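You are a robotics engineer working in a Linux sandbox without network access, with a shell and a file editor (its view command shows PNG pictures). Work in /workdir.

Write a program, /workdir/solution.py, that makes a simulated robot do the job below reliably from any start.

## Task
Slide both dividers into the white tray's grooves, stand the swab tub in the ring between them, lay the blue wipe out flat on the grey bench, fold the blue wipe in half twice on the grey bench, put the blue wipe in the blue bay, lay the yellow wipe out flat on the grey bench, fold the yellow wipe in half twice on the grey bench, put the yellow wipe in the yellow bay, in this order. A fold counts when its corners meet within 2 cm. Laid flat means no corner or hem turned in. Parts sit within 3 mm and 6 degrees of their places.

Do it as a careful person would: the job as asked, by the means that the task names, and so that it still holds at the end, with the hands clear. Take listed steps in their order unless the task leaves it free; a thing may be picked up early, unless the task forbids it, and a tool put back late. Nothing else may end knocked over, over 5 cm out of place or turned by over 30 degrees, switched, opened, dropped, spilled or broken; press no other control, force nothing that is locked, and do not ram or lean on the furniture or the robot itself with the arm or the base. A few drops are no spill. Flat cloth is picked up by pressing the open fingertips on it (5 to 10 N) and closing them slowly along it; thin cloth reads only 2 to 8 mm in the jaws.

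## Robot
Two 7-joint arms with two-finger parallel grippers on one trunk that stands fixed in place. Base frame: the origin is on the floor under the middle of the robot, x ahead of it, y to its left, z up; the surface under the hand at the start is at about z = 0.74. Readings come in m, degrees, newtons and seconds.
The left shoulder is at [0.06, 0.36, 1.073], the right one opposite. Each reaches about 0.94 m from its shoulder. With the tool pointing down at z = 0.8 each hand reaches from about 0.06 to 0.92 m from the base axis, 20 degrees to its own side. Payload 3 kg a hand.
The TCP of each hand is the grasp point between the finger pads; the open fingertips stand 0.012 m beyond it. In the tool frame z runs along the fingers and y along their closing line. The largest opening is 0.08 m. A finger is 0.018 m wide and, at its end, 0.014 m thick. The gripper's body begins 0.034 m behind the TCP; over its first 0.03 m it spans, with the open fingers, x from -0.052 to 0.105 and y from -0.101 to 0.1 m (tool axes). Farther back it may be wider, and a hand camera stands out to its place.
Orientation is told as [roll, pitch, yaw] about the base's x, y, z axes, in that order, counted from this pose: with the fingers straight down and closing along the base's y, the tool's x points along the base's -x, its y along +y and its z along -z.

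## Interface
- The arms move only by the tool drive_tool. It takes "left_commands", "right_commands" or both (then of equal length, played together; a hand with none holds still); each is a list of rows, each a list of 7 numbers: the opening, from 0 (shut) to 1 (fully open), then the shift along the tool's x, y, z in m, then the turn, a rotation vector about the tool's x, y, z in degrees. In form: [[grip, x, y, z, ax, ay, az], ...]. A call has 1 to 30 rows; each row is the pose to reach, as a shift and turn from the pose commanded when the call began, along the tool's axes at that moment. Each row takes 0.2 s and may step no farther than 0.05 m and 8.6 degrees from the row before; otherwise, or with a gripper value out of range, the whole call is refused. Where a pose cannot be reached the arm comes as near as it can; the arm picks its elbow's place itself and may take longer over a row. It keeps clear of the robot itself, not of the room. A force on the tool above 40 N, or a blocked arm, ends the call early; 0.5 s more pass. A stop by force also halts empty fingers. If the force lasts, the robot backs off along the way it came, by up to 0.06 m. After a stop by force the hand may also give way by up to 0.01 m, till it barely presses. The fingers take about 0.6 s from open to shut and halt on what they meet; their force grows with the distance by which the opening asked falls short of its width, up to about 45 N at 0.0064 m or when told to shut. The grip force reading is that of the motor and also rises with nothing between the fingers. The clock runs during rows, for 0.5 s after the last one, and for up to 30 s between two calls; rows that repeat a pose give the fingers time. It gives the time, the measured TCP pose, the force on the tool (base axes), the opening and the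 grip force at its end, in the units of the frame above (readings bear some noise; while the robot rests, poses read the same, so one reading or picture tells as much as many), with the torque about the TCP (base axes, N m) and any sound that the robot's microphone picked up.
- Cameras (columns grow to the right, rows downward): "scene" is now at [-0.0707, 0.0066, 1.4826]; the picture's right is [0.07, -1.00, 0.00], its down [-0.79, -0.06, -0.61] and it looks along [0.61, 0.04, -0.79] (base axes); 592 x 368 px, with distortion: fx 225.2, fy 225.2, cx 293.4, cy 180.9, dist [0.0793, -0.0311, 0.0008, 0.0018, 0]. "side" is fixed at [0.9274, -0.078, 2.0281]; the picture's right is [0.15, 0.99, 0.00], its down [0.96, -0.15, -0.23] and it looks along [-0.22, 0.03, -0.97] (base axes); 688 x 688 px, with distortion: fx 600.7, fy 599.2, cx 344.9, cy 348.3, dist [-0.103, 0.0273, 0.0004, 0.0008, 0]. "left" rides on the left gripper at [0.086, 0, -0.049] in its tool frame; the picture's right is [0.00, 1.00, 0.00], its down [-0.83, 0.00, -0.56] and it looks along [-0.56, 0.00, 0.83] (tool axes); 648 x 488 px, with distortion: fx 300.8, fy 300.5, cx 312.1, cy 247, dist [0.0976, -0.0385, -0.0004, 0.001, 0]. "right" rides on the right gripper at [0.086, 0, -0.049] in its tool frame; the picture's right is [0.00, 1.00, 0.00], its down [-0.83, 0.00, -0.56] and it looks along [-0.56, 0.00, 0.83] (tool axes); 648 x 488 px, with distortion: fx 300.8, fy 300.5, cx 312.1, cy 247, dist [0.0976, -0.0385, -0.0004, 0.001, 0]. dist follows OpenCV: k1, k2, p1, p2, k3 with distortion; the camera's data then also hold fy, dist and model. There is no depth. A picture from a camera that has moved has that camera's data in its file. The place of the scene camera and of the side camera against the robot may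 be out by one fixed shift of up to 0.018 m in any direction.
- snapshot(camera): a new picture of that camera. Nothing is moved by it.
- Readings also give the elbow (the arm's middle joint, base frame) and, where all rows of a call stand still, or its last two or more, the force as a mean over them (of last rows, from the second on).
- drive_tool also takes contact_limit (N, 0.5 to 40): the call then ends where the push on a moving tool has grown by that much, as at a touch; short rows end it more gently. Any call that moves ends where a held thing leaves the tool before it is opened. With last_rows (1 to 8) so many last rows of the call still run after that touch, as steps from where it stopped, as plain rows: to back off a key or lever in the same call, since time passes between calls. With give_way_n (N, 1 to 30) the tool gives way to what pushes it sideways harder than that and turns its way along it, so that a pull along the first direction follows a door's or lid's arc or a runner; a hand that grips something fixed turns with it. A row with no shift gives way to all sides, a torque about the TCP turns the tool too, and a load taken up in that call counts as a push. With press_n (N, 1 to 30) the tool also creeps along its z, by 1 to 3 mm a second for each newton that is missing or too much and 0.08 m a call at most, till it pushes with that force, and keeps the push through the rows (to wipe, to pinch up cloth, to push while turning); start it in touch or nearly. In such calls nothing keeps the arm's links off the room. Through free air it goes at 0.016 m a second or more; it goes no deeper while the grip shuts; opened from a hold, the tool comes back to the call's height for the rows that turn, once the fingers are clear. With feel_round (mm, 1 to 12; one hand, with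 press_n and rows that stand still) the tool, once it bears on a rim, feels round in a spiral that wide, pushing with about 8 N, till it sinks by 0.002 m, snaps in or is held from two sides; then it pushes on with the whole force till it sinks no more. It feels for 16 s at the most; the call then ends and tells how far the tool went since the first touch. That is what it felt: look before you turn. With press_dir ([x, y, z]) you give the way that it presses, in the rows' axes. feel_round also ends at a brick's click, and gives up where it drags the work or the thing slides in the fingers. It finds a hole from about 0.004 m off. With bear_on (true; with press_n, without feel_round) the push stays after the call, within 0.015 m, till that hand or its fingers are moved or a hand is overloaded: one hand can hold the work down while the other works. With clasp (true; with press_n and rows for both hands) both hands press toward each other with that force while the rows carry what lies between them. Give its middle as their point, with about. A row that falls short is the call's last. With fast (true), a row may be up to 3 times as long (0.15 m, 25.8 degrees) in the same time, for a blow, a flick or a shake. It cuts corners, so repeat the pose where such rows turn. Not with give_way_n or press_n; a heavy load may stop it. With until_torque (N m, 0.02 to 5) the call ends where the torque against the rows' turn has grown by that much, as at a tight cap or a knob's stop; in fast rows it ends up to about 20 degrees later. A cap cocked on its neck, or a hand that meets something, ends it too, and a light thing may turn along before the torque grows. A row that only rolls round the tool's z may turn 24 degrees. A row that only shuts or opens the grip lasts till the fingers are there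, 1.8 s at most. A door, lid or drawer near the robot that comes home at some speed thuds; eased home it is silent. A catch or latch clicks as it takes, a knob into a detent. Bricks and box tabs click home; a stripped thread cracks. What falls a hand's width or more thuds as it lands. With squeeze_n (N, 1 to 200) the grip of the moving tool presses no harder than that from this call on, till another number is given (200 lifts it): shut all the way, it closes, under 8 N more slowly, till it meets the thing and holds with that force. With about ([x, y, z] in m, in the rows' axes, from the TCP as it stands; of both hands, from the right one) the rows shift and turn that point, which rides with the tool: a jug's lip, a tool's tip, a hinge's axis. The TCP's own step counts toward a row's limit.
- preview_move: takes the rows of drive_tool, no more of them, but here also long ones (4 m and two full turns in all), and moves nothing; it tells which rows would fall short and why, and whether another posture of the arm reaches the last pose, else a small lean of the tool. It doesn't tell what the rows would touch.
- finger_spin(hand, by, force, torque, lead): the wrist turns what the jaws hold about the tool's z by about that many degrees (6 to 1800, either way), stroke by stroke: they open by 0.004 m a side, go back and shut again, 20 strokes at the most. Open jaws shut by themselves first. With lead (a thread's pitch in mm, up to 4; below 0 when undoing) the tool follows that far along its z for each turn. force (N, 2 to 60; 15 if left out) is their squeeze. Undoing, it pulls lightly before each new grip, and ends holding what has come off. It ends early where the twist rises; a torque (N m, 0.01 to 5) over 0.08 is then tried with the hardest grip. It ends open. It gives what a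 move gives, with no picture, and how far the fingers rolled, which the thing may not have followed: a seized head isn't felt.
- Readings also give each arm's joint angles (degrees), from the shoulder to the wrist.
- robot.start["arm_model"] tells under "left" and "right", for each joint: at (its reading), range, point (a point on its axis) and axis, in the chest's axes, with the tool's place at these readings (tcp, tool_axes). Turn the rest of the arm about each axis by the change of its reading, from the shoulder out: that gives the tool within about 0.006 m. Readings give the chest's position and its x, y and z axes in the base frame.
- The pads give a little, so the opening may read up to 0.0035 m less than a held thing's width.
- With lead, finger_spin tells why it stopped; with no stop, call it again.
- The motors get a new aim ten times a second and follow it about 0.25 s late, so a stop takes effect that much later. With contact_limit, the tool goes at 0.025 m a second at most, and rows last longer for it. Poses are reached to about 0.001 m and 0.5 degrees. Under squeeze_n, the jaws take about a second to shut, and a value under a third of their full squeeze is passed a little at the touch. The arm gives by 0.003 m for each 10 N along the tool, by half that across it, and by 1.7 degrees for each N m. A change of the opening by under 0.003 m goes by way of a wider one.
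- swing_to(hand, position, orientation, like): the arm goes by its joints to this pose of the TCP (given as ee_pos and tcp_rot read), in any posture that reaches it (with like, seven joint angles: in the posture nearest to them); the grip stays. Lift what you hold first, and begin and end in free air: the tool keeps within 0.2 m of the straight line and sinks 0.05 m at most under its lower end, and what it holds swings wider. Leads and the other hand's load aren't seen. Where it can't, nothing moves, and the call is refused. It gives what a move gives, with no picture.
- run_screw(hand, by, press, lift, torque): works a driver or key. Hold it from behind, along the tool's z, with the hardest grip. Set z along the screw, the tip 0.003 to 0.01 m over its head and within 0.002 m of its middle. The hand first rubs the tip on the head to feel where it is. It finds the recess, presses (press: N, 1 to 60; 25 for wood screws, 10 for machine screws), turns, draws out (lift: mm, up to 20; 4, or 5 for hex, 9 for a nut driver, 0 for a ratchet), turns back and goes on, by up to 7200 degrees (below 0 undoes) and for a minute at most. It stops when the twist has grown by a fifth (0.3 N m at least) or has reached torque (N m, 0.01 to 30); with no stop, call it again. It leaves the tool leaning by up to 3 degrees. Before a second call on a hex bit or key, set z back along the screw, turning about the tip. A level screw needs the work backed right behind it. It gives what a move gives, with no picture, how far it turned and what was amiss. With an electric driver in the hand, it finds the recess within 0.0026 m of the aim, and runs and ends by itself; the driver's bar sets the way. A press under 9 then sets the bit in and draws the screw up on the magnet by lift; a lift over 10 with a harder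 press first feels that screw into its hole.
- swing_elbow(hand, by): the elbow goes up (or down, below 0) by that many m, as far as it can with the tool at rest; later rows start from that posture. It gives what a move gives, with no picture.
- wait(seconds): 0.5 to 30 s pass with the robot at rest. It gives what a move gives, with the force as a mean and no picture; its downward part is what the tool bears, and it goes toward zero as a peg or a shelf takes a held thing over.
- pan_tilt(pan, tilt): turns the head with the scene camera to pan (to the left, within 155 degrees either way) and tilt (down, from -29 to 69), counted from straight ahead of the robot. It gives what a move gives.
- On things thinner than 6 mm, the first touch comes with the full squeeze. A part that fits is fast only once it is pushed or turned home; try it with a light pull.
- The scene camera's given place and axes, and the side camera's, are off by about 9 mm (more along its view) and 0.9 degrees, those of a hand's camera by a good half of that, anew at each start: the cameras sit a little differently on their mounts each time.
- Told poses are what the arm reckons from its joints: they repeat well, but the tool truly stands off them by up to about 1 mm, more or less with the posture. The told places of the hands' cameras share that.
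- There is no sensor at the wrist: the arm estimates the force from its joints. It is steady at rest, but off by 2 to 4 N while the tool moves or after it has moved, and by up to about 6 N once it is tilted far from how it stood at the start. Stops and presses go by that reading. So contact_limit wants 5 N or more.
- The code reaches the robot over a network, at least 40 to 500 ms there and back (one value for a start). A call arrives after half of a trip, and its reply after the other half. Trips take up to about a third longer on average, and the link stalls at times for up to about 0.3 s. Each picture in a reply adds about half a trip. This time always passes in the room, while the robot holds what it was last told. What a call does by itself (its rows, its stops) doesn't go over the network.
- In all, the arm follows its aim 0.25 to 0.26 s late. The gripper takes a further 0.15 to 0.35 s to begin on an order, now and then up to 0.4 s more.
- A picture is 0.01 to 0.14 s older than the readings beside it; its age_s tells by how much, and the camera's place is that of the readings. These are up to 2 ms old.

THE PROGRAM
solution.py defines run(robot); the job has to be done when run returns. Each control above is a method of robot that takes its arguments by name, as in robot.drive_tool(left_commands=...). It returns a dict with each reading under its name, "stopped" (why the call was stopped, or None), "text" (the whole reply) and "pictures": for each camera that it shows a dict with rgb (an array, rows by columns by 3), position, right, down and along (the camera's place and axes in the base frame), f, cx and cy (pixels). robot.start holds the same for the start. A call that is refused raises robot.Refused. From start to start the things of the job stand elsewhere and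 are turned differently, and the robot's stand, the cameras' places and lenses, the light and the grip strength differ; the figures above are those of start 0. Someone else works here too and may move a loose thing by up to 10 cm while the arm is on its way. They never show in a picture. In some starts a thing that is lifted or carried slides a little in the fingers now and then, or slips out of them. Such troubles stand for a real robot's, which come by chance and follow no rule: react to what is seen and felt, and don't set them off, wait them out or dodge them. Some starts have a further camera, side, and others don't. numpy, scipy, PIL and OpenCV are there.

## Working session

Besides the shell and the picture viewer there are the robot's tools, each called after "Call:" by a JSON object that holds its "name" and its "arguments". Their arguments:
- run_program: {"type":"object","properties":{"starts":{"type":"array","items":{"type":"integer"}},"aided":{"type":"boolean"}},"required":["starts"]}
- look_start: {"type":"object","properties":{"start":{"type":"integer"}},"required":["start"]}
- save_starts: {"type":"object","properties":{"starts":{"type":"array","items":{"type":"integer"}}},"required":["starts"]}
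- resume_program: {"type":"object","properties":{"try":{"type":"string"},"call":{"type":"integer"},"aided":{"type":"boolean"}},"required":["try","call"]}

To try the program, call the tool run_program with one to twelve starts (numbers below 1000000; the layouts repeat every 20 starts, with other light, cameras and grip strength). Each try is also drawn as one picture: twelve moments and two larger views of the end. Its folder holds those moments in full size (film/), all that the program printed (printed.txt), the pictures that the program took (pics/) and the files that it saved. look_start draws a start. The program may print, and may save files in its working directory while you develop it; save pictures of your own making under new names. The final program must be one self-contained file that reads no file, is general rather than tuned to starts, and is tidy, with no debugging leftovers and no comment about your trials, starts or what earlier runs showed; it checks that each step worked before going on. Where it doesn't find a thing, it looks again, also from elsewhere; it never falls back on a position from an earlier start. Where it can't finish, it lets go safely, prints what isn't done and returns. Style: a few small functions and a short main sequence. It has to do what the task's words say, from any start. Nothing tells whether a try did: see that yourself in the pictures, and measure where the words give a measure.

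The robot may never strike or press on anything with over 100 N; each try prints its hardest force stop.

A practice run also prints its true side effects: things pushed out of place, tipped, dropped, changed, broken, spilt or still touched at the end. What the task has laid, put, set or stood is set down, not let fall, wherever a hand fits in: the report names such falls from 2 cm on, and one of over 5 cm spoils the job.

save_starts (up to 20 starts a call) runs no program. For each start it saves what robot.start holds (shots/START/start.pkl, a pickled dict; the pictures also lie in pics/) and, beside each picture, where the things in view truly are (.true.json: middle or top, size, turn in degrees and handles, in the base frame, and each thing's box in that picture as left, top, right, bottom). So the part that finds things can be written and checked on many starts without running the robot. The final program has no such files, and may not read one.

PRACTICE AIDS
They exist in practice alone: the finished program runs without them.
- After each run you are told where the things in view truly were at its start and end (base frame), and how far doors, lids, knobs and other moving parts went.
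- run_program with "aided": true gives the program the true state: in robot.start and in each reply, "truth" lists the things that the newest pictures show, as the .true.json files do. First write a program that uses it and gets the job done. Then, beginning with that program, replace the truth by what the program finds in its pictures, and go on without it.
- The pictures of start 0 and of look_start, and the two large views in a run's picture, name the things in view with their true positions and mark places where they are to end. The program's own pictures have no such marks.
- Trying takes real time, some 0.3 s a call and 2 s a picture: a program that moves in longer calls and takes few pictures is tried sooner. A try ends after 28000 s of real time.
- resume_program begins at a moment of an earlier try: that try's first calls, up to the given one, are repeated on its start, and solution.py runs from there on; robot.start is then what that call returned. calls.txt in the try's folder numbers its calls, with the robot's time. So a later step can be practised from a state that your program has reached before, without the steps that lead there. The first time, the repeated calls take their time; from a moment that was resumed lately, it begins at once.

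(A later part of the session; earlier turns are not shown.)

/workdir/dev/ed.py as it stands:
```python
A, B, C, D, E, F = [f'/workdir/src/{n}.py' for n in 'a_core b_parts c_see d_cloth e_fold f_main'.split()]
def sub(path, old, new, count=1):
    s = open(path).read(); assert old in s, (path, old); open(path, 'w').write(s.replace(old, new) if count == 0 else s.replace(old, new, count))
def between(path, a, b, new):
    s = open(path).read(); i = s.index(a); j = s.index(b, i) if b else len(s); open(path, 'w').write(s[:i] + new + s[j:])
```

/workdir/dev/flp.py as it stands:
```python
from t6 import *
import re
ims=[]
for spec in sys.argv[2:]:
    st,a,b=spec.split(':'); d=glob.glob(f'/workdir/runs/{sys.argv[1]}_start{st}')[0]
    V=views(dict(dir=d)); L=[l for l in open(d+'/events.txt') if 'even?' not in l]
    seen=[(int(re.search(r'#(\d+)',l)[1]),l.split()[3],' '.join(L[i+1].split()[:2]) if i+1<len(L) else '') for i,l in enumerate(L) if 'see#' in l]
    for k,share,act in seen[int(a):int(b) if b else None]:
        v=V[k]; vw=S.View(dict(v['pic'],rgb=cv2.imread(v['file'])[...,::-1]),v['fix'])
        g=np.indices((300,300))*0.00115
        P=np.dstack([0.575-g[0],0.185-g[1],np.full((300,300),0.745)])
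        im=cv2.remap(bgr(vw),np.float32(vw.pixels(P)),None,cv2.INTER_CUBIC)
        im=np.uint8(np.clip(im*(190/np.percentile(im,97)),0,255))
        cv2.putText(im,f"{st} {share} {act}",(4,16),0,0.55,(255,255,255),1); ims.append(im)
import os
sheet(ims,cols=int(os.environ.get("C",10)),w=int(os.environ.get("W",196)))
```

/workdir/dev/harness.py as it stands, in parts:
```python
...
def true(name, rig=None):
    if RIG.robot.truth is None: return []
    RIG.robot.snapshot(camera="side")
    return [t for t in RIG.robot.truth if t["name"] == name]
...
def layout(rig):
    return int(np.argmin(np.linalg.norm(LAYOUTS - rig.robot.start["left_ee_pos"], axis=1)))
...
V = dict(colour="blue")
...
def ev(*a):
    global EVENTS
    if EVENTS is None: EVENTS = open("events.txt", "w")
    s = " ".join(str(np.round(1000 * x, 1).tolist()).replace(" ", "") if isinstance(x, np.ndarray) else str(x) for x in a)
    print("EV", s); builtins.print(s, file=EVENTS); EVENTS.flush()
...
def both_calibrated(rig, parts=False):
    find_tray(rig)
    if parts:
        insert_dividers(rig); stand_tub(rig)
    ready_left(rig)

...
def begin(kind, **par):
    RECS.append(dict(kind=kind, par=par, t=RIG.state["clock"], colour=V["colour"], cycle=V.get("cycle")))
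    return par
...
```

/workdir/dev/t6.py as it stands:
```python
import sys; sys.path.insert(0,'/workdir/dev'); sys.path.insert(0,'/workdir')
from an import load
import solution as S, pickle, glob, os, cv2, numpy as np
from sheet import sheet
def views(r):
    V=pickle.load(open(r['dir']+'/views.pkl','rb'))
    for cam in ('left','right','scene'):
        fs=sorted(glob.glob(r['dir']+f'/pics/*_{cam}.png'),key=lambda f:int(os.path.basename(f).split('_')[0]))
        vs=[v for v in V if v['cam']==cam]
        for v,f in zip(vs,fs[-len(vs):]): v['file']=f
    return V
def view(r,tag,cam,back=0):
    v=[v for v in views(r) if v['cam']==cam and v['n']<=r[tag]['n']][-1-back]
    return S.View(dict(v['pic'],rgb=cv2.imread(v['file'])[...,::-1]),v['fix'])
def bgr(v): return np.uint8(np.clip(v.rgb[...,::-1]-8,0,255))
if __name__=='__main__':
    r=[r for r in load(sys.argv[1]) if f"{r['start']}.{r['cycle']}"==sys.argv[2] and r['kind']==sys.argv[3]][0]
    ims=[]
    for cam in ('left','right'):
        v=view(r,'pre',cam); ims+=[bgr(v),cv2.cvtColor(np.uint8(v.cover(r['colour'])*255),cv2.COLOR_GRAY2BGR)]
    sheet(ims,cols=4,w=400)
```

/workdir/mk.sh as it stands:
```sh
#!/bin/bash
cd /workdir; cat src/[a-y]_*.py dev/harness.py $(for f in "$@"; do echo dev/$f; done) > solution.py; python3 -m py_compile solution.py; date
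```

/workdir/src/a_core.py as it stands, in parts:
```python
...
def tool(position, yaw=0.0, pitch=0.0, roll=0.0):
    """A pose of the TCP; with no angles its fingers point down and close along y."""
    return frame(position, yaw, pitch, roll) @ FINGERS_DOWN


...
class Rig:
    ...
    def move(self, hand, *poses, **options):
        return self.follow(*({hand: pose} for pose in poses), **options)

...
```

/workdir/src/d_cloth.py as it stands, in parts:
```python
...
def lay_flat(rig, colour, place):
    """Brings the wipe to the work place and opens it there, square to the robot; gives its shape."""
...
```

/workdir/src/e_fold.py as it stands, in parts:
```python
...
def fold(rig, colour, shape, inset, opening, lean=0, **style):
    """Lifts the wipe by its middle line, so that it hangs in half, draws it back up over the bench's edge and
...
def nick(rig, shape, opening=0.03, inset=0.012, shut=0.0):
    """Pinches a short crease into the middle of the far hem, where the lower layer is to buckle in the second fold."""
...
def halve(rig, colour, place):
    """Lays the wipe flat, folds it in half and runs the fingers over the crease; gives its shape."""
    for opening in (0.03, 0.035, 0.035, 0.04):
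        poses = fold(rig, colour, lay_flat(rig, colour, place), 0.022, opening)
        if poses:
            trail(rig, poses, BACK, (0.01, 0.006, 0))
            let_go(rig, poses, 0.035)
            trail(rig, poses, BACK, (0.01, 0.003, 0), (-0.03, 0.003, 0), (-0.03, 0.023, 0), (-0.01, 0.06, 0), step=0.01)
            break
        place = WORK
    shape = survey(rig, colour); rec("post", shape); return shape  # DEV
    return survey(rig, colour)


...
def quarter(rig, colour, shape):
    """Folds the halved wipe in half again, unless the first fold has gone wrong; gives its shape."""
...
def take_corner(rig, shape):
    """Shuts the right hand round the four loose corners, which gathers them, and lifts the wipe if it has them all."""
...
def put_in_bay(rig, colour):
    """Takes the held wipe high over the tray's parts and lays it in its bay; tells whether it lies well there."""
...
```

Call:
{"name": "resume_program", "arguments": {"try": "065_start163", "call": 58, "aided": true}}

```text
start 163: the program ran to its end; ended at 210 s after 62 calls; force stops 0; side effects: none; picture: runs/067_start163/film.png
truly, at the start (base frame, m): red divider middle [0.795, -0.312, 0.774], turned -96.0 degrees; red divider middle [0.838, -0.316, 0.774], turned -96.0 degrees; swab tub middle [0.788, -0.166, 0.785], turned 70.0 degrees; blue wipe middle [0.693, 0.393, 0.76], its own corners [[0.632, 0.452, 0.741], [0.615, 0.366, 0.741], [0.679, 0.309, 0.741], [0.775, 0.453, 0.745]], 32% lying open; grey bench top [0.62, 0.052, 0.74], turned -90.0 degrees; blue bay top [0.64, -0.187, 0.744], turned 180.0 degrees; yellow wipe middle [0.723, 0.1, 0.756], its own corners [[0.755, 0.063, 0.741], [0.803, 0.145, 0.779], [0.685, 0.211, 0.741], [0.63, 0.009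, 0.743]], 42% lying open; yellow bay top [0.64, -0.409, 0.744], turned 180.0 degrees; white tray middle [0.64, -0.298, 0.762], turned 180.0 degrees; black slotted rest middle [0.816, -0.314, 0.75], turned -96.0 degrees
truly, at the end (base frame, m): red divider middle [0.795, -0.312, 0.774], turned -96.0 degrees; red divider middle [0.838, -0.316, 0.774], turned -96.0 degrees; swab tub middle [0.788, -0.166, 0.785], turned 70.0 degrees; blue wipe middle [0.39, 0.017, 0.745], its own corners [[0.337, 0.076, 0.741], [0.335, 0.077, 0.746], [0.325, 0.074, 0.743], [0.338, 0.075, 0.743]], 27% lying open; grey bench top [0.62, 0.052, 0.74], turned -90.0 degrees; blue bay top [0.64, -0.187, 0.744], turned 180.0 degrees; yellow wipe middle [0.723, 0.1, 0.756], its own corners [[0.755, 0.063, 0.741], [0.803, 0.145, 0.779], [0.685, 0.211, 0.741], [0.63, 0.009, 0.743]], 42% lying open; yellow bay top [0.64, -0.409, 0.744], turned 180.0 degrees; white tray middle [0.64, -0.298, 0.762], turned 180.0 degrees
real 212 elbows [0.4099, -0.3661]
```

```bash
cd /workdir; cat runs/067_*/events.txt; cd dev; C=4 W=400 python3 flp.py 067 163:0:
```

```text
  see#0 t94 share 1.01 true 1.0 [247,247,245,246,351,346] 0.745
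  see#1 t120 share 1.00 true 0.98 [247,245,240,242,347,342] 0.747
    even? 0 0.999 [247,245,242,242] 2 3
  see#6 t156 share 0.51 true 0.51 [247,4,247,4,250,244] 0.749
    even? 1 0.511 [248,123,246,123] 2 3
slide -85 0.04
  see#7 t167 share 0.51 true 0.52 [247,3,245,5,249,243] 0.748
    even? 1 0.511 [247,123,247,122] 2 3
  see#12 t210 share 0.27 true 0.27 [5,11,13,2,12,5] 0.756
```

View /workdir/v/a.png

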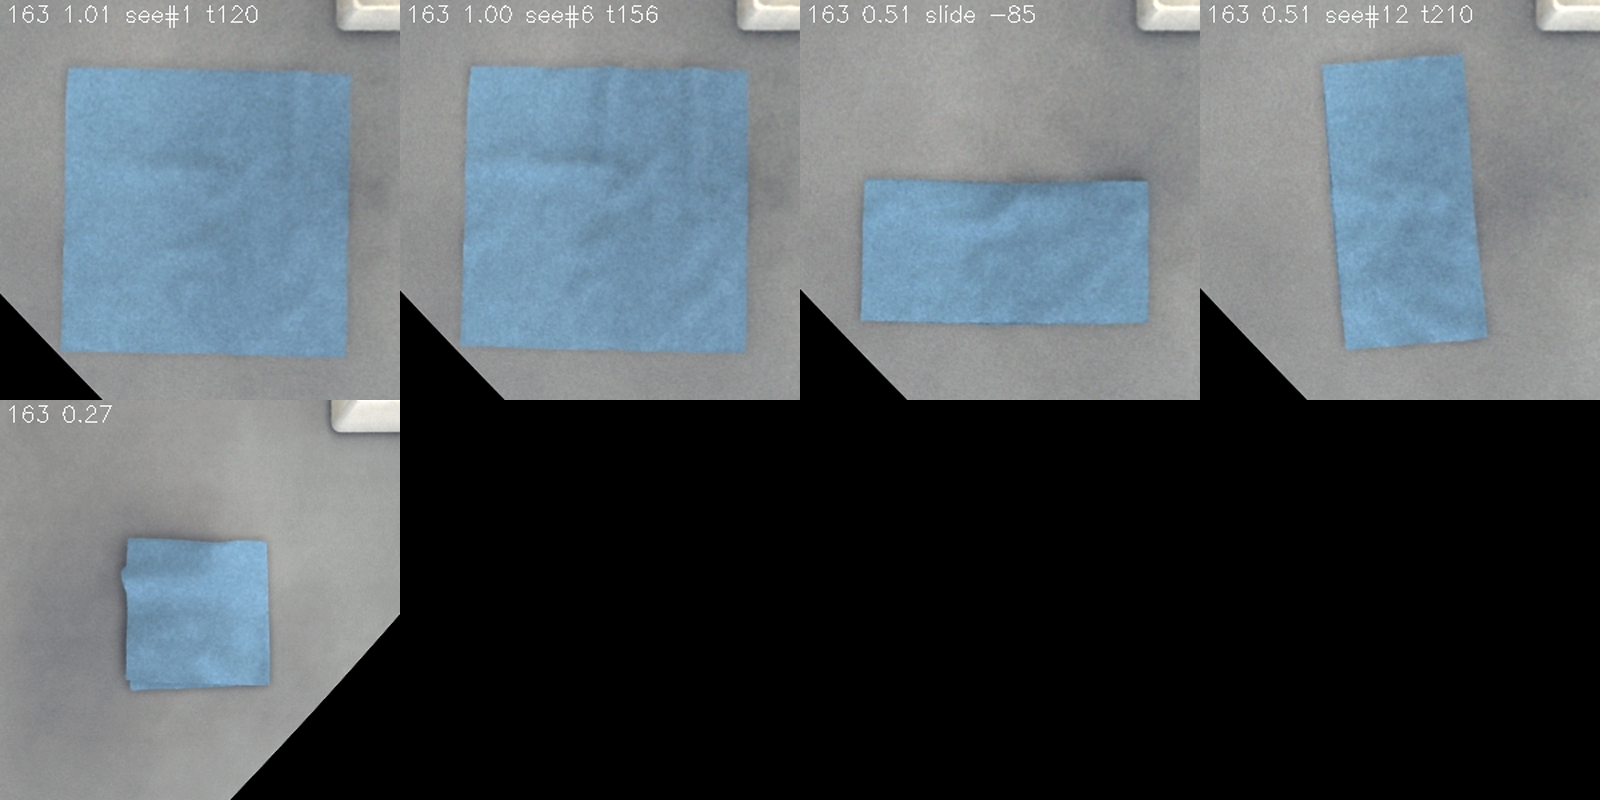

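```bash
cd /workdir/dev; python3 t21.py 061 bay | cut -c1-220; python3 t18.py 067 | cut -c1-220; cat t21.py t18.py
```

```text
061.167b w6.1 W8->7 top19 [123,125,122,122] i3 o2 b[1,4,5,2] sh1.02
061.163b w5.2 W7->8 top22 [122,126,125,120] i9 o3 b[1,8,11,4] sh1.02
061.171y w6.1 W6->9 top18 [123,132,133,119] i7 o1 b[1,1,9,2] sh1.08
061.170y w5.8 W7->9 top16 [123,128,128,121] i4 o2 b[0,2,6,4] sh1.05
061.161b w5.3 W9->10 top23 [119,129,127,121] i8 o3 b[1,6,11,2] sh1.03
061.169y w5.0 W12->10 top27 [125,123,123,126] i5 o2 b[1,2,1,7] sh1.04
061.168y w5.4 W14->11 top20 [132,134,121,120] i11 o5 b[2,15,8,2] sh1.07
061.168y w6.5 W12->11 top19 [123,126,125,121] i4 o2 b[1,2,4,3] sh1.04
061.161y w5.6 W12->11 top24 [121,128,141,124] i13 o5 b[0,6,17,8] sh1.09
061.163y w6.7 W14->15 top30 [123,123,127,129] i5 o2 b[5,1,2,6] sh1.06
061.170b w5.1 W17->15 top19 [119,127,131,123] i6 o5 b[2,2,7,8] sh1.05
061.166y w6.7 W11->16 top26 [127,137,126,116] i9 o6 b[0,10,12,1] sh1.07
061.171b w4.6 W22->16 top17 [129,126,120,124] i4 o3 b[3,6,3,2] sh1.05
061.166b w5.3 W16->16 top19 [131,123,133,128] i6 o2 b[2,2,8,2] sh1.11
061.162y w7.4 W19->16 top28 [124,121,121,126] i6 o4 b[8,2,3,3] sh1.02
061.169y w5.3 W17->16 top18 [121,136,135,125] i14 o6 b[1,5,18,7] sh1.11
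061.165b w5.9 W17->17 top20 [130,123,122,126] i4 o3 b[5,4,5,2] sh1.06
061.168b w6.7 W16->18 top21 [131,141,125,121] i15 o7 b[8,7,20,3] sh1.11
061.165y w6.2 W17->18 top20 [124,120,125,127] i7 o2 b[8,3,3,2] sh1.04
061.169b w5.6 W20->21 top23 [127,128,131,128] i7 o2 b[6,3,8,3] sh1.11
061.167y w5.1 W14->21 top20 [127,136,121,145] i6 o3 b[3,2,2,8] sh1.16
061.162y w5.7 W17->21 top21 [127,131,132,123] i17 o8 b[7,3,22,2] sh1.09
061.163y w6.7 W23->22 top23 [117,128,124,127] i7 o2 b[5,3,9,3] sh1.03
061.162b w4.6 W8->25 top19 [132,117,127,130] i10 o4 b[11,4,2,1] sh1.07
op=50 force=6 rise=4 span=28 163b w4.6,4.9 off[-2,1] g[22,17,24,25] H[97,111,98,99] d[2,12,-1] e[1,-2,-1] [125,124,123,132] i3 b4 W13 
from an import *
import cv2
def feat(s):
    q=axes(s)[1]; sides=np.linalg.norm(q-np.roll(q,-1,0),axis=1)
    d=[cv2.pointPolygonTest(np.float32(q[:,:2]),tuple(map(float,p)),True) for p in s['rim'][::2]]
    blunt=np.linalg.norm(q[:,None,:2]-s['rim'],axis=2).min(1)
    return f"{mm(sides)} i{mm(max(d))} o{mm(-min(d))} b{mm(blunt)} sh{s['share']*4:.2f}"
R=load(sys.argv[1])
rows=[]
for r in R:
    if r['kind']==sys.argv[2] and 'post' in r and 'C' in r['post'] and 'pre' in r and 'C' in r['pre']:
        rows.append((worst(r['post']['C']),f"{r['dir'][14:17]}.{r['start']}{r['colour'][0]} w{w(r)} W{mm(worst(r['pre']['C']))}->{mm(worst(r['post']['C']))} top{mm(r['post']['top']-.74)} {feat(r['post']) if 'quad' in r['post'] else ''}"))
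for _,l in sorted(rows): print(l)
from an import *
import cv2
R=load(sys.argv[1])
def feat(s):
    q=axes(s)[1]; sides=np.linalg.norm(q-np.roll(q,-1,0),axis=1)
    d=[cv2.pointPolygonTest(np.float32(q[:,:2]),tuple(map(float,p)),True) for p in s['rim'][::2]]
    blunt=np.linalg.norm(q[0,:2]-s['rim'],axis=1).min()
    return f"{mm(sides)} i{mm(max(d))} b{mm(blunt)}"
rows=[]
for k,r in enumerate(R):
    if r['kind']=='F2' and 'post' in r and r['order'] and 'C' in r['post']:
        seq=[]
        for n in R[k+1:]:
            if n['dir']!=r['dir'] or n['kind'] not in('hop','bay'): break
            if 'post' in n and 'C' in n['post']: seq.append(n['kind'][0]+mm(worst(n['post']['C'])))
        s=r['pre']; d=way(s['facing']); o=r['order']; sign=np.array([1,1,-1,-1])
        L0=((s['C'][o]-s['mid'])@d)*sign; L1=((r['shut']['C'][o]-s['mid'])@d)*sign
        H=r['hang']['poses']['left'][2,3]-0.012-r['hang']['C'][o][:,2]
        Rr=rel(r,'post')
        rows.append(f"{par(r).replace('end=tilt ','')} {r['start']}{r['colour'][0]} w{w(r)} off{mm([(L0[0]-L0[3])/2,(L0[1]-L0[2])/2])} g{mm(L0-L1)} H{mm(H)} d{mm(Rr[:,0])} e{mm(Rr[:,1])} {feat(r['post'])} W{mm(worst(r['post']['C']))} {' '.join(seq)}")
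print('\n'.join(sorted(rows)))
```

```bash
cd /workdir/dev; PYTHONPATH=. python3 - <<'E'
from ed import *
sub(E, '''        poses = fold(rig, colour, lay_flat(rig, colour, place), 0.022, opening)
''', '''        shape = lay_flat(rig, colour, place)
        nick(rig, shape)
        poses = fold(rig, colour, shape, 0.022, opening)
''')
E
cat > x_q.py <<'E'

def experiment(rig):
    V["limit"] = 1250
    V["F2"] = lambda: ((0.052, (0.017, 0.028), 0.004), (0.070, (0.017, 0.028), 0.007))[(layout(rig) + V["cycle"]) % 2]
    both_calibrated(rig)
    for V["cycle"], colour in enumerate(("blue", "yellow")):
        V["colour"] = colour; ev("CYCLE")
        shape = quarter(rig, colour, halve(rig, colour, np.array(true(colour + " wipe")[0]["centre"])))
        begin("bay")
        if take_corner(rig, shape):
            put_in_bay(rig, colour)
        rig.move("right", tool([0.56, -0.36, 0.93]))
E
cd ..; ./mk.sh x_q.py
```

```text
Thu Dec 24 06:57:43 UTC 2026
```

Call:
{"name": "run_program", "arguments": {"starts": [160,161,162,163,164,165,166,167,171,172,177,178], "aided": true}}

```text
start 160: the program ran to its end; ended at 617 s after 257 calls; force stops 0; side effects: none; picture: runs/068_start160/film.png
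truly, at the start (base frame, m): red divider middle [0.792, -0.352, 0.774], turned -83.0 degrees; red divider middle [0.836, -0.346, 0.774], turned -83.0 degrees; swab tub middle [0.794, -0.056, 0.785], turned -125.0 degrees; blue wipe middle [0.674, 0.419, 0.758], its own corners [[0.61, 0.477, 0.741], [0.615, 0.39, 0.741], [0.664, 0.314, 0.741], [0.759, 0.481, 0.745]], 32% lying open; grey bench top [0.62, 0.052, 0.74], turned -90.0 degrees; blue bay top [0.64, -0.187, 0.744], turned 180.0 degrees; yellow wipe middle [0.702, 0.123, 0.755], its own corners [[0.743, 0.062, 0.741], [0.78, 0.173, 0.764], [0.65, 0.233, 0.741], [0.632, 0.016, 0.745]], 43% lying open; yellow bay top [0.64, -0.409, 0.744], turned 180.0 degrees; white tray middle [0.64, -0.298, 0.762], turned 180.0 degrees; black slotted rest middle [0.814, -0.349, 0.75], turned -83.0 degrees
truly, at the end (base frame, m): red divider middle [0.792, -0.352, 0.774], turned -83.0 degrees; red divider middle [0.836, -0.346, 0.774], turned -83.0 degrees; swab tub middle [0.794, -0.056, 0.785], turned -125.0 degrees; blue wipe middle [0.644, -0.179, 0.75], its own corners [[0.708, -0.133, 0.753], [0.707, -0.131, 0.749], [0.697, -0.108, 0.749], [0.711, -0.128, 0.746]], 27% lying open; grey bench top [0.62, 0.052, 0.74], turned -90.0 degrees; blue bay top [0.64, -0.187, 0.744], turned 180.0 degrees; yellow wipe middle [0.645, -0.407, 0.748], its own corners [[0.691, -0.461, 0.754], [0.693, -0.461, 0.753], [0.715, -0.469, 0.755], [0.704, -0.473, 0.745]], 28% lying open; yellow bay top [0.64, -0.409, 0.744], turned 180.0 degrees; white tray middle [0.64, -0.298, 0.762], turned 180.0 degrees; black slotted rest middle [0.814, -0.349, 0.75], turned -83.0 degrees
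real 1148 elbows [0.4169, -0.3701]

start 161: the program ran to its end; ended at 508 s after 244 calls; force stops 0; side effects: none; picture: runs/068_start161/film.png
truly, at the start (base frame, m): red divider middle [0.843, -0.231, 0.774], turned -113.0 degrees; red divider middle [0.883, -0.248, 0.774], turned -113.0 degrees; swab tub middle [0.779, -0.055, 0.785], turned -73.0 degrees; blue wipe middle [0.677, 0.401, 0.758], its own corners [[0.597, 0.415, 0.741], [0.633, 0.354, 0.741], [0.696, 0.306, 0.741], [0.733, 0.494, 0.746]], 33% lying open; grey bench top [0.62, 0.052, 0.74], turned -90.0 degrees; blue bay top [0.64, -0.187, 0.744], turned 180.0 degrees; yellow wipe middle [0.753, 0.086, 0.755], its own corners [[0.783, 0.037, 0.743], [0.818, 0.166, 0.741], [0.717, 0.175, 0.741], [0.715, -0.03, 0.746]], 39% lying open; yellow bay top [0.64, -0.409, 0.744], turned 180.0 degrees; white tray middle [0.64, -0.298, 0.762], turned 180.0 degrees
truly, at the end (base frame, m): red divider middle [0.843, -0.231, 0.774], turned -113.0 degrees; red divider middle [0.883, -0.248, 0.774], turned -113.0 degrees; swab tub middle [0.779, -0.055, 0.785], turned -73.0 degrees; blue wipe middle [0.631, -0.177, 0.751], its own corners [[0.676, -0.124, 0.745], [0.683, -0.135, 0.745], [0.696, -0.115, 0.749], [0.695, -0.12, 0.745]], 26% lying open; grey bench top [0.62, 0.052, 0.74], turned -90.0 degrees; blue bay top [0.64, -0.187, 0.744], turned 180.0 degrees; yellow wipe middle [0.651, -0.414, 0.749], its own corners [[0.69, -0.484, 0.752], [0.694, -0.48, 0.75], [0.712, -0.474, 0.75], [0.698, -0.485, 0.745]], 26% lying open; yellow bay top [0.64, -0.409, 0.744], turned 180.0 degrees; white tray middle [0.64, -0.298, 0.762], turned 180.0 degrees; black slotted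 rest middle [0.863, -0.239, 0.75], turned -113.0 degrees
real 949 elbows [0.406, -0.4102]

start 162: the program ran to its end; ended at 507 s after 273 calls; force stops 1, the hardest at 40 N; side effects: none; picture: runs/068_start162/film.png
truly, at the start (base frame, m): red divider middle [0.787, -0.265, 0.774], turned -75.0 degrees; red divider middle [0.83, -0.254, 0.774], turned -75.0 degrees; swab tub middle [0.857, -0.039, 0.785], turned -138.0 degrees; blue wipe middle [0.616, 0.391, 0.757], its own corners [[0.575, 0.424, 0.741], [0.547, 0.365, 0.759], [0.615, 0.264, 0.741], [0.724, 0.431, 0.746]], 37% lying open; grey bench top [0.62, 0.052, 0.74], turned -90.0 degrees; blue bay top [0.64, -0.187, 0.744], turned 180.0 degrees; yellow wipe middle [0.771, 0.077, 0.754], its own corners [[0.806, 0.043, 0.742], [0.837, 0.151, 0.751], [0.709, 0.172, 0.741], [0.714, -0.045, 0.744]], 46% lying open; yellow bay top [0.64, -0.409, 0.744], turned 180.0 degrees; white tray middle [0.64, -0.298, 0.762], turned 180.0 degrees; black slotted rest middle [0.809, -0.259, 0.75], turned -75.0 degrees
truly, at the end (base frame, m): red divider middle [0.787, -0.265, 0.774], turned -75.0 degrees; red divider middle [0.83, -0.254, 0.774], turned -75.0 degrees; swab tub middle [0.857, -0.039, 0.785], turned -138.0 degrees; blue wipe middle [0.647, -0.174, 0.752], its own corners [[0.702, -0.116, 0.749], [0.697, -0.113, 0.745], [0.72, -0.121, 0.746], [0.677, -0.108, 0.745]], 28% lying open; grey bench top [0.62, 0.052, 0.74], turned -90.0 degrees; blue bay top [0.64, -0.187, 0.744], turned 180.0 degrees; yellow wipe middle [0.646, -0.409, 0.753], its own corners [[0.696, -0.476, 0.746], [0.715, -0.449, 0.745], [0.623, -0.488, 0.745], [0.685, -0.475, 0.752]], 27%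 lying open; yellow bay top [0.64, -0.409, 0.744], turned 180.0 degrees; white tray middle [0.64, -0.298, 0.762], turned 180.0 degrees; black slotted rest middle [0.809, -0.259, 0.75], turned -75.0 degrees
real 958 elbows [0.426, -0.3742]

start 163: the program ran to its end; ended at 496 s after 258 calls; force stops 0; side effects: none; picture: runs/068_start163/film.png
truly, at the start (base frame, m): red divider middle [0.795, -0.312, 0.774], turned -96.0 degrees; red divider middle [0.838, -0.316, 0.774], turned -96.0 degrees; swab tub middle [0.788, -0.166, 0.785], turned 70.0 degrees; blue wipe middle [0.693, 0.393, 0.76], its own corners [[0.632, 0.452, 0.741], [0.615, 0.366, 0.741], [0.679, 0.309, 0.741], [0.775, 0.453, 0.745]], 32% lying open; grey bench top [0.62, 0.052, 0.74], turned -90.0 degrees; blue bay top [0.64, -0.187, 0.744], turned 180.0 degrees; yellow wipe middle [0.723, 0.1, 0.756], its own corners [[0.755, 0.063, 0.741], [0.803, 0.145, 0.779], [0.685, 0.211, 0.741], [0.63, 0.009, 0.743]], 42% lying open; yellow bay top [0.64, -0.409, 0.744], turned 180.0 degrees; white tray middle [0.64, -0.298, 0.762], turned 180.0 degrees; black slotted rest middle [0.816, -0.314, 0.75], turned -96.0 degrees
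truly, at the end (base frame, m): red divider middle [0.795, -0.312, 0.774], turned -96.0 degrees; red divider middle [0.838, -0.316, 0.774], turned -96.0 degrees; swab tub middle [0.788, -0.166, 0.785], turned 70.0 degrees; blue wipe middle [0.639, -0.182, 0.752], its own corners [[0.704, -0.134, 0.745], [0.688, -0.126, 0.745], [0.706, -0.137, 0.75], [0.705, -0.137, 0.745]], 25% lying open; grey bench top [0.62, 0.052, 0.74], turned -90.0 degrees; blue bay top [0.64, -0.187, 0.744], turned 180.0 degrees; yellow wipe middle [0.642, -0.424, 0.748], its own corners [[0.69, -0.488, 0.755], [0.689, -0.488, 0.747], [0.706, -0.479, 0.756], [0.695, -0.486, 0.745]], 27% lying open; yellow bay top [0.64, -0.409, 0.744], turned 180.0 degrees; white tray middle [0.64, -0.298, 0.762], turned 180.0 degrees; black slotted rest middle [0.816, -0.314, 0.75], turned -96.0 degrees
real 896 elbows [0.409, -0.4071]

start 164: the program ran to its end; ended at 544 s after 284 calls; force stops 1, the hardest at 40 N; side effects: none; picture: runs/068_start164/film.png
truly, at the start (base frame, m): red divider middle [0.839, -0.273, 0.774], turned -86.0 degrees; red divider middle [0.883, -0.27, 0.774], turned -86.0 degrees; swab tub middle [0.773, -0.015, 0.785], turned -66.0 degrees; blue wipe middle [0.641, 0.398, 0.76], its own corners [[0.567, 0.417, 0.742], [0.586, 0.33, 0.741], [0.659, 0.294, 0.741], [0.713, 0.483, 0.745]], 36% lying open; grey bench top [0.62, 0.052, 0.74], turned -90.0 degrees; blue bay top [0.64, -0.187, 0.744], turned 180.0 degrees; yellow wipe middle [0.701, 0.117, 0.753], its own corners [[0.721, 0.088, 0.747], [0.755, 0.193, 0.742], [0.653, 0.213, 0.741], [0.648, -0.001, 0.743]], 42% lying open; yellow bay top [0.64, -0.409, 0.744], turned 180.0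 degrees; white tray middle [0.64, -0.298, 0.762], turned 180.0 degrees; black slotted rest middle [0.861, -0.272, 0.75], turned -86.0 degrees
truly, at the end (base frame, m): red divider middle [0.839, -0.273, 0.774], turned -86.0 degrees; red divider middle [0.883, -0.27, 0.774], turned -86.0 degrees; swab tub middle [0.773, -0.015, 0.785], turned -66.0 degrees; blue wipe middle [0.651, -0.188, 0.751], its own corners [[0.71, -0.123, 0.745], [0.686, -0.127, 0.745], [0.695, -0.13, 0.745], [0.706, -0.122, 0.745]], 26% lying open; grey bench top [0.62, 0.052, 0.74], turned -90.0 degrees; blue bay top [0.64, -0.187, 0.744], turned 180.0 degrees; yellow wipe middle [0.653, -0.414, 0.749], its own corners [[0.711, -0.465, 0.756], [0.712, -0.463, 0.75], [0.715, -0.473, 0.749], [0.717, -0.464, 0.745]], 26% lying open; yellow bay top [0.64, -0.409, 0.744], turned 180.0 degrees; white tray middle [0.64, -0.298, 0.762], turned 180.0 degrees; black slotted rest middle [0.861, -0.272, 0.75], turned -86.0 degrees
real 1087 elbows [0.418, -0.4141]

start 165: the program ran to its end; ended at 546 s after 288 calls; force stops 0; side effects: none; picture: runs/068_start165/film.png
truly, at the start (base frame, m): red divider middle [0.778, -0.306, 0.774], turned -83.0 degrees; red divider middle [0.821, -0.3, 0.774], turned -83.0 degrees; swab tub middle [0.869, -0.039, 0.785], turned -48.0 degrees; blue wipe middle [0.634, 0.424, 0.758], its own corners [[0.59, 0.472, 0.741], [0.557, 0.397, 0.741], [0.609, 0.329, 0.741], [0.739, 0.453, 0.745]], 35% lying open; grey bench top [0.62, 0.052, 0.74], turned -90.0 degrees; blue bay top [0.64, -0.187, 0.744], turned 180.0 degrees; yellow wipe middle [0.716, 0.098, 0.755], its own corners [[0.749, 0.073, 0.745], [0.762, 0.186,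 0.769], [0.677, 0.193, 0.741], [0.667, -0.021, 0.743]], 40% lying open; yellow bay top [0.64, -0.409, 0.744], turned 180.0 degrees; white tray middle [0.64, -0.298, 0.762], turned 180.0 degrees; black slotted rest middle [0.799, -0.303, 0.75], turned -83.0 degrees
truly, at the end (base frame, m): red divider middle [0.778, -0.306, 0.774], turned -83.0 degrees; red divider middle [0.821, -0.3, 0.774], turned -83.0 degrees; swab tub middle [0.869, -0.039, 0.785], turned -48.0 degrees; blue wipe middle [0.651, -0.187, 0.749], its own corners [[0.714, -0.133, 0.747], [0.707, -0.132, 0.751], [0.693, -0.111, 0.748], [0.71, -0.133, 0.748]], 28% lying open; grey bench top [0.62, 0.052, 0.74], turned -90.0 degrees; blue bay top [0.64, -0.187, 0.744], turned 180.0 degrees; yellow wipe middle [0.643, -0.416, 0.749], its own corners [[0.685, -0.484, 0.755], [0.687, -0.484, 0.751], [0.69, -0.484, 0.75], [0.684, -0.488, 0.745]], 26% lying open; yellow bay top [0.64, -0.409, 0.744], turned 180.0 degrees; white tray middle [0.64, -0.298, 0.762], turned 180.0 degrees; black slotted rest middle [0.799, -0.303, 0.75], turned -83.0 degrees
real 1059 elbows [0.4071, -0.3891]

start 166: the program ran to its end; ended at 514 s after 264 calls; force stops 0; side effects: none; picture: runs/068_start166/film.png
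truly, at the start (base frame, m): red divider middle [0.793, -0.316, 0.774], turned -111.0 degrees; red divider middle [0.834, -0.333, 0.774], turned -111.0 degrees; swab tub middle [0.868, -0.104, 0.785], turned -23.0 degrees; blue wipe middle [0.686, 0.41, 0.756], its own corners [[0.636, 0.464, 0.741], [0.609, 0.399, 0.741], [0.679, 0.289, 0.742], [0.781, 0.454, 0.745]], 35% lying open; grey bench top [0.62, 0.052, 0.74], turned -90.0 degrees; blue bay top [0.64, -0.187, 0.744], turned 180.0 degrees; yellow wipe middle [0.79, 0.093, 0.756], its own corners [[0.83, 0.067, 0.741], [0.836, 0.187, 0.741], [0.764, 0.175, 0.745], [0.741, -0.019, 0.745]], 37% lying open; yellow bay top [0.64, -0.409, 0.744], turned 180.0 degrees; white tray middle [0.64, -0.298, 0.762], turned 180.0 degrees; black slotted rest middle [0.813, -0.325, 0.75], turned -111.0 degrees
truly, at the end (base frame, m): red divider middle [0.793, -0.316, 0.774], turned -111.0 degrees; red divider middle [0.834, -0.333, 0.774], turned -111.0 degrees; swab tub middle [0.868, -0.104, 0.785], turned -23.0 degrees; blue wipe middle [0.653, -0.188, 0.75], its own corners [[0.723, -0.14, 0.746], [0.703, -0.142, 0.746], [0.701, -0.142, 0.745], [0.719, -0.136, 0.757]], 26% lying open; grey bench top [0.62, 0.052, 0.74], turned -90.0 degrees; blue bay top [0.64, -0.187, 0.744], turned 180.0 degrees; yellow wipe middle [0.64, -0.414, 0.749], its own corners [[0.691, -0.476, 0.756], [0.694, -0.475, 0.753], [0.694, -0.477, 0.751], [0.693, -0.48, 0.748]], 26% lying open; yellow bay top [0.64, -0.409, 0.744], turned 180.0 degrees; white tray middle [0.64, -0.298, 0.762], turned 180.0 degrees; black slotted rest middle [0.813, -0.325, 0.75], turned -111.0 degrees
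real 995 elbows [0.4058, -0.3969]

start 167: the program ran to its end; ended at 529 s after 274 calls; force stops 0; side effects: none; picture: runs/068_start167/film.png
truly, at the start (base frame, m): red divider middle [0.805, -0.308, 0.774], turned -111.0 degrees; red divider middle [0.846, -0.324, 0.774], turned -111.0 degrees; swab tub middle [0.833, -0.005, 0.785], turned -55.0 degrees; blue wipe middle [0.664, 0.406, 0.757], its own corners [[0.613, 0.418, 0.741], [0.618, 0.336, 0.745], [0.721, 0.307, 0.744], [0.718, 0.497, 0.746]], 37% lying open; grey bench top [0.62, 0.052, 0.74], turned -90.0 degrees; blue bay top [0.64, -0.187, 0.744], turned 180.0 degrees; yellow wipe middle [0.735, 0.11, 0.755], its own corners [[0.754, 0.07, 0.741], [0.819, 0.146, 0.769], [0.664, 0.217, 0.741], [0.672, 0.008, 0.744]], 40% lying open; yellow bay top [0.64, -0.409, 0.744], turned 180.0 degrees; white tray middle [0.64, -0.298, 0.762], turned 180.0 degrees; black slotted rest middle [0.826, -0.316, 0.75], turned -111.0 degrees
truly, at the end (base frame, m): red divider middle [0.805, -0.308, 0.774], turned -111.0 degrees; red divider middle [0.846, -0.324, 0.774], turned -111.0 degrees; swab tub middle [0.833, -0.005, 0.785], turned -55.0 degrees; blue wipe middle [0.655, -0.187, 0.75], its own corners [[0.712, -0.139, 0.76], [0.712, -0.133, 0.756], [0.718, -0.132, 0.754], [0.721, -0.133, 0.745]], 25% lying open; grey bench top [0.62, 0.052, 0.74], turned -90.0 degrees; blue bay top [0.64, -0.187, 0.744], turned 180.0 degrees; yellow wipe middle [0.649, -0.419, 0.749], its own corners [[0.71, -0.469, 0.755], [0.713, -0.468, 0.753], [0.712, -0.47, 0.752], [0.718, -0.469, 0.745]], 26% lying open; yellow bay top [0.64, -0.409, 0.744], turned 180.0 degrees; white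 tray middle [0.64, -0.298, 0.762], turned 180.0 degrees; black slotted rest middle [0.826, -0.316, 0.75], turned -111.0 degrees
real 1022 elbows [0.4111, -0.4112]

start 171: the program ran to its end; ended at 557 s after 273 calls; force stops 0; side effects: none; picture: runs/068_start171/film.png
truly, at the start (base frame, m): red divider middle [0.777, -0.239, 0.774], turned -99.0 degrees; red divider middle [0.82, -0.246, 0.774], turned -99.0 degrees; swab tub middle [0.68, -0.018, 0.785], turned -155.0 degrees; blue wipe middle [0.658, 0.434, 0.758], its own corners [[0.607, 0.449, 0.741], [0.624, 0.37, 0.752], [0.66, 0.337, 0.741], [0.749, 0.492, 0.748]], 31% lying open; grey bench top [0.62, 0.052, 0.74], turned -90.0 degrees; blue bay top [0.64, -0.187, 0.744], turned 180.0 degrees; yellow wipe middle [0.818, 0.145, 0.757], its own corners [[0.858, 0.11, 0.741], [0.862, 0.23, 0.762], [0.766, 0.224, 0.743], [0.803, 0.032, 0.747]], 34% lying open; yellow bay top [0.64, -0.409, 0.744], turned 180.0 degrees; white tray middle [0.64, -0.298, 0.762], turned 180.0 degrees; black slotted rest middle [0.799, -0.243, 0.75], turned -99.0 degrees
truly, at the end (base frame, m): red divider middle [0.777, -0.239, 0.774], turned -99.0 degrees; red divider middle [0.82, -0.246, 0.774], turned -99.0 degrees; swab tub middle [0.627, -0.05, 0.761], turned 81.0 degrees; blue wipe middle [0.647, -0.184, 0.749], its own corners [[0.709, -0.14, 0.761], [0.709, -0.139, 0.757], [0.712, -0.128, 0.75], [0.715, -0.137, 0.745]], 26% lying open; grey bench top [0.62, 0.052, 0.74], turned -90.0 degrees; blue bay top [0.64, -0.187, 0.744], turned 180.0 degrees; yellow wipe middle [0.643, -0.404, 0.749], its own corners [[0.704, -0.469, 0.752], [0.704, -0.468, 0.746], [0.7, -0.452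, 0.747], [0.703, -0.451, 0.745]], 27% lying open; yellow bay top [0.64, -0.409, 0.744], turned 180.0 degrees; white tray middle [0.64, -0.298, 0.762], turned 180.0 degrees; black slotted rest middle [0.799, -0.243, 0.75], turned -99.0 degrees
real 1066 elbows [0.4048, -0.391]

start 172: the program ran to its end; ended at 491 s after 241 calls; force stops 0; side effects: none; picture: runs/068_start172/film.png
truly, at the start (base frame, m): red divider middle [0.8, -0.335, 0.774], turned -89.0 degrees; red divider middle [0.844, -0.335, 0.774], turned -89.0 degrees; swab tub middle [0.89, -0.102, 0.785], turned 155.0 degrees; blue wipe middle [0.629, 0.415, 0.758], its own corners [[0.563, 0.418, 0.741], [0.585, 0.337, 0.741], [0.665, 0.319, 0.741], [0.689, 0.509, 0.746]], 36% lying open; grey bench top [0.62, 0.052, 0.74], turned -90.0 degrees; blue bay top [0.64, -0.187, 0.744], turned 180.0 degrees; yellow wipe middle [0.722, 0.075, 0.755], its own corners [[0.782, 0.024, 0.744], [0.783, 0.16, 0.756], [0.674, 0.155, 0.741], [0.692, -0.044, 0.745]], 39% lying open; yellow bay top [0.64, -0.409, 0.744], turned 180.0 degrees; white tray middle [0.64, -0.298, 0.762], turned 180.0 degrees
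truly, at the end (base frame, m): red divider middle [0.8, -0.335, 0.774], turned -89.0 degrees; red divider middle [0.844, -0.335, 0.774], turned -89.0 degrees; swab tub middle [0.89, -0.102, 0.785], turned 155.0 degrees; blue wipe middle [0.643, -0.187, 0.751], its own corners [[0.7, -0.133, 0.746], [0.702, -0.128, 0.751], [0.701, -0.123, 0.749], [0.694, -0.13, 0.747]], 26% lying open; grey bench top [0.62, 0.052, 0.74], turned -90.0 degrees; blue bay top [0.64, -0.187, 0.744], turned 180.0 degrees; yellow wipe middle [0.65, -0.419, 0.748], its own corners [[0.706, -0.473, 0.756], [0.705, -0.475, 0.75], [0.705, -0.481, 0.749], [0.703, -0.483, 0.745]], 26% lying open; yellow bay top [0.64, -0.409, 0.744], turned 180.0 degrees; white tray middle [0.64, -0.298, 0.762], turned 180.0 degrees; black slotted rest middle [0.822, -0.335, 0.75], turned -89.0 degrees
real 957 elbows [0.408, -0.4101]

start 177: the program ran to its end; ended at 604 s after 281 calls; force stops 0; side effects: none; picture: runs/068_start177/film.png
truly, at the start (base frame, m): red divider middle [0.856, -0.325, 0.774], turned -53.0 degrees; red divider middle [0.891, -0.299, 0.774], turned -53.0 degrees; swab tub middle [0.793, -0.125, 0.785], turned 86.0 degrees; blue wipe middle [0.652, 0.39, 0.758], its own corners [[0.584, 0.457, 0.741], [0.569, 0.367, 0.741], [0.661, 0.302, 0.743], [0.733, 0.456, 0.745]], 33% lying open; grey bench top [0.62, 0.052, 0.74], turned -90.0 degrees; blue bay top [0.64, -0.187, 0.744], turned 180.0 degrees; yellow wipe middle [0.72, 0.12, 0.757], its own corners [[0.754, 0.069, 0.743], [0.795, 0.185, 0.758], [0.707, 0.203, 0.741], [0.666, 0.018, 0.744]], 37% lying open; yellow bay top [0.64, -0.409, 0.744], turned 180.0 degrees; white tray middle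 [0.64, -0.298, 0.762], turned 180.0 degrees; black slotted rest middle [0.873, -0.312, 0.75], turned -53.0 degrees
truly, at the end (base frame, m): red divider middle [0.856, -0.325, 0.774], turned -53.0 degrees; red divider middle [0.891, -0.299, 0.774], turned -53.0 degrees; swab tub middle [0.793, -0.125, 0.785], turned 86.0 degrees; blue wipe middle [0.647, -0.179, 0.748], its own corners [[0.701, -0.111, 0.746], [0.711, -0.127, 0.745], [0.713, -0.135, 0.751], [0.713, -0.134, 0.745]], 28% lying open; grey bench top [0.62, 0.052, 0.74], turned -90.0 degrees; blue bay top [0.64, -0.187, 0.744], turned 180.0 degrees; yellow wipe middle [0.647, -0.408, 0.749], its own corners [[0.681, -0.485, 0.748], [0.681, -0.483, 0.745], [0.707, -0.467, 0.745], [0.686, -0.475, 0.745]], 27% lying open; yellow bay top [0.64, -0.409, 0.744], turned 180.0 degrees; white tray middle [0.64, -0.298, 0.762], turned 180.0 degrees; black slotted rest middle [0.873, -0.312, 0.75], turned -53.0 degrees
real 1076 elbows [0.4039, -0.3809]

start 178: the program ran to its end; ended at 606 s after 311 calls; force stops 1, the hardest at 40 N; side effects: none; picture: runs/068_start178/film.png
truly, at the start (base frame, m): red divider middle [0.795, -0.219, 0.774], turned -106.0 degrees; red divider middle [0.838, -0.232, 0.774], turned -106.0 degrees; swab tub middle [0.768, -0.033, 0.785], turned 166.0 degrees; blue wipe middle [0.593, 0.392, 0.759], its own corners [[0.52, 0.401, 0.741], [0.545, 0.333, 0.741], [0.597, 0.306, 0.741], [0.656, 0.477, 0.746]], 32% lying open; grey bench top [0.62, 0.052, 0.74], turned -90.0 degrees; blue bay top [0.64, -0.187, 0.744], turned 180.0 degrees; yellow wipe middle [0.724, 0.104, 0.756], its own corners [[0.761, 0.054, 0.742], [0.811, 0.145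, 0.77], [0.66, 0.213, 0.741], [0.656, 0.001, 0.744]], 41% lying open; yellow bay top [0.64, -0.409, 0.744], turned 180.0 degrees; white tray middle [0.64, -0.298, 0.762], turned 180.0 degrees; black slotted rest middle [0.816, -0.225, 0.75], turned -106.0 degrees
truly, at the end (base frame, m): red divider middle [0.795, -0.219, 0.774], turned -106.0 degrees; red divider middle [0.838, -0.232, 0.774], turned -106.0 degrees; swab tub middle [0.768, -0.033, 0.785], turned 166.0 degrees; blue wipe middle [0.648, -0.189, 0.748], its own corners [[0.721, -0.151, 0.745], [0.705, -0.131, 0.751], [0.705, -0.122, 0.747], [0.712, -0.149, 0.754]], 28% lying open; grey bench top [0.62, 0.052, 0.74], turned -90.0 degrees; blue bay top [0.64, -0.187, 0.744], turned 180.0 degrees; yellow wipe middle [0.647, -0.41, 0.75], its own corners [[0.694, -0.477, 0.754], [0.696, -0.476, 0.751], [0.697, -0.474, 0.749], [0.689, -0.477, 0.745]], 25% lying open; yellow bay top [0.64, -0.409, 0.744], turned 180.0 degrees; white tray middle [0.64, -0.298, 0.762], turned 180.0 degrees; black slotted rest middle [0.816, -0.225, 0.75], turned -106.0 degrees
real 1171 elbows [0.4179, -0.3752]
```

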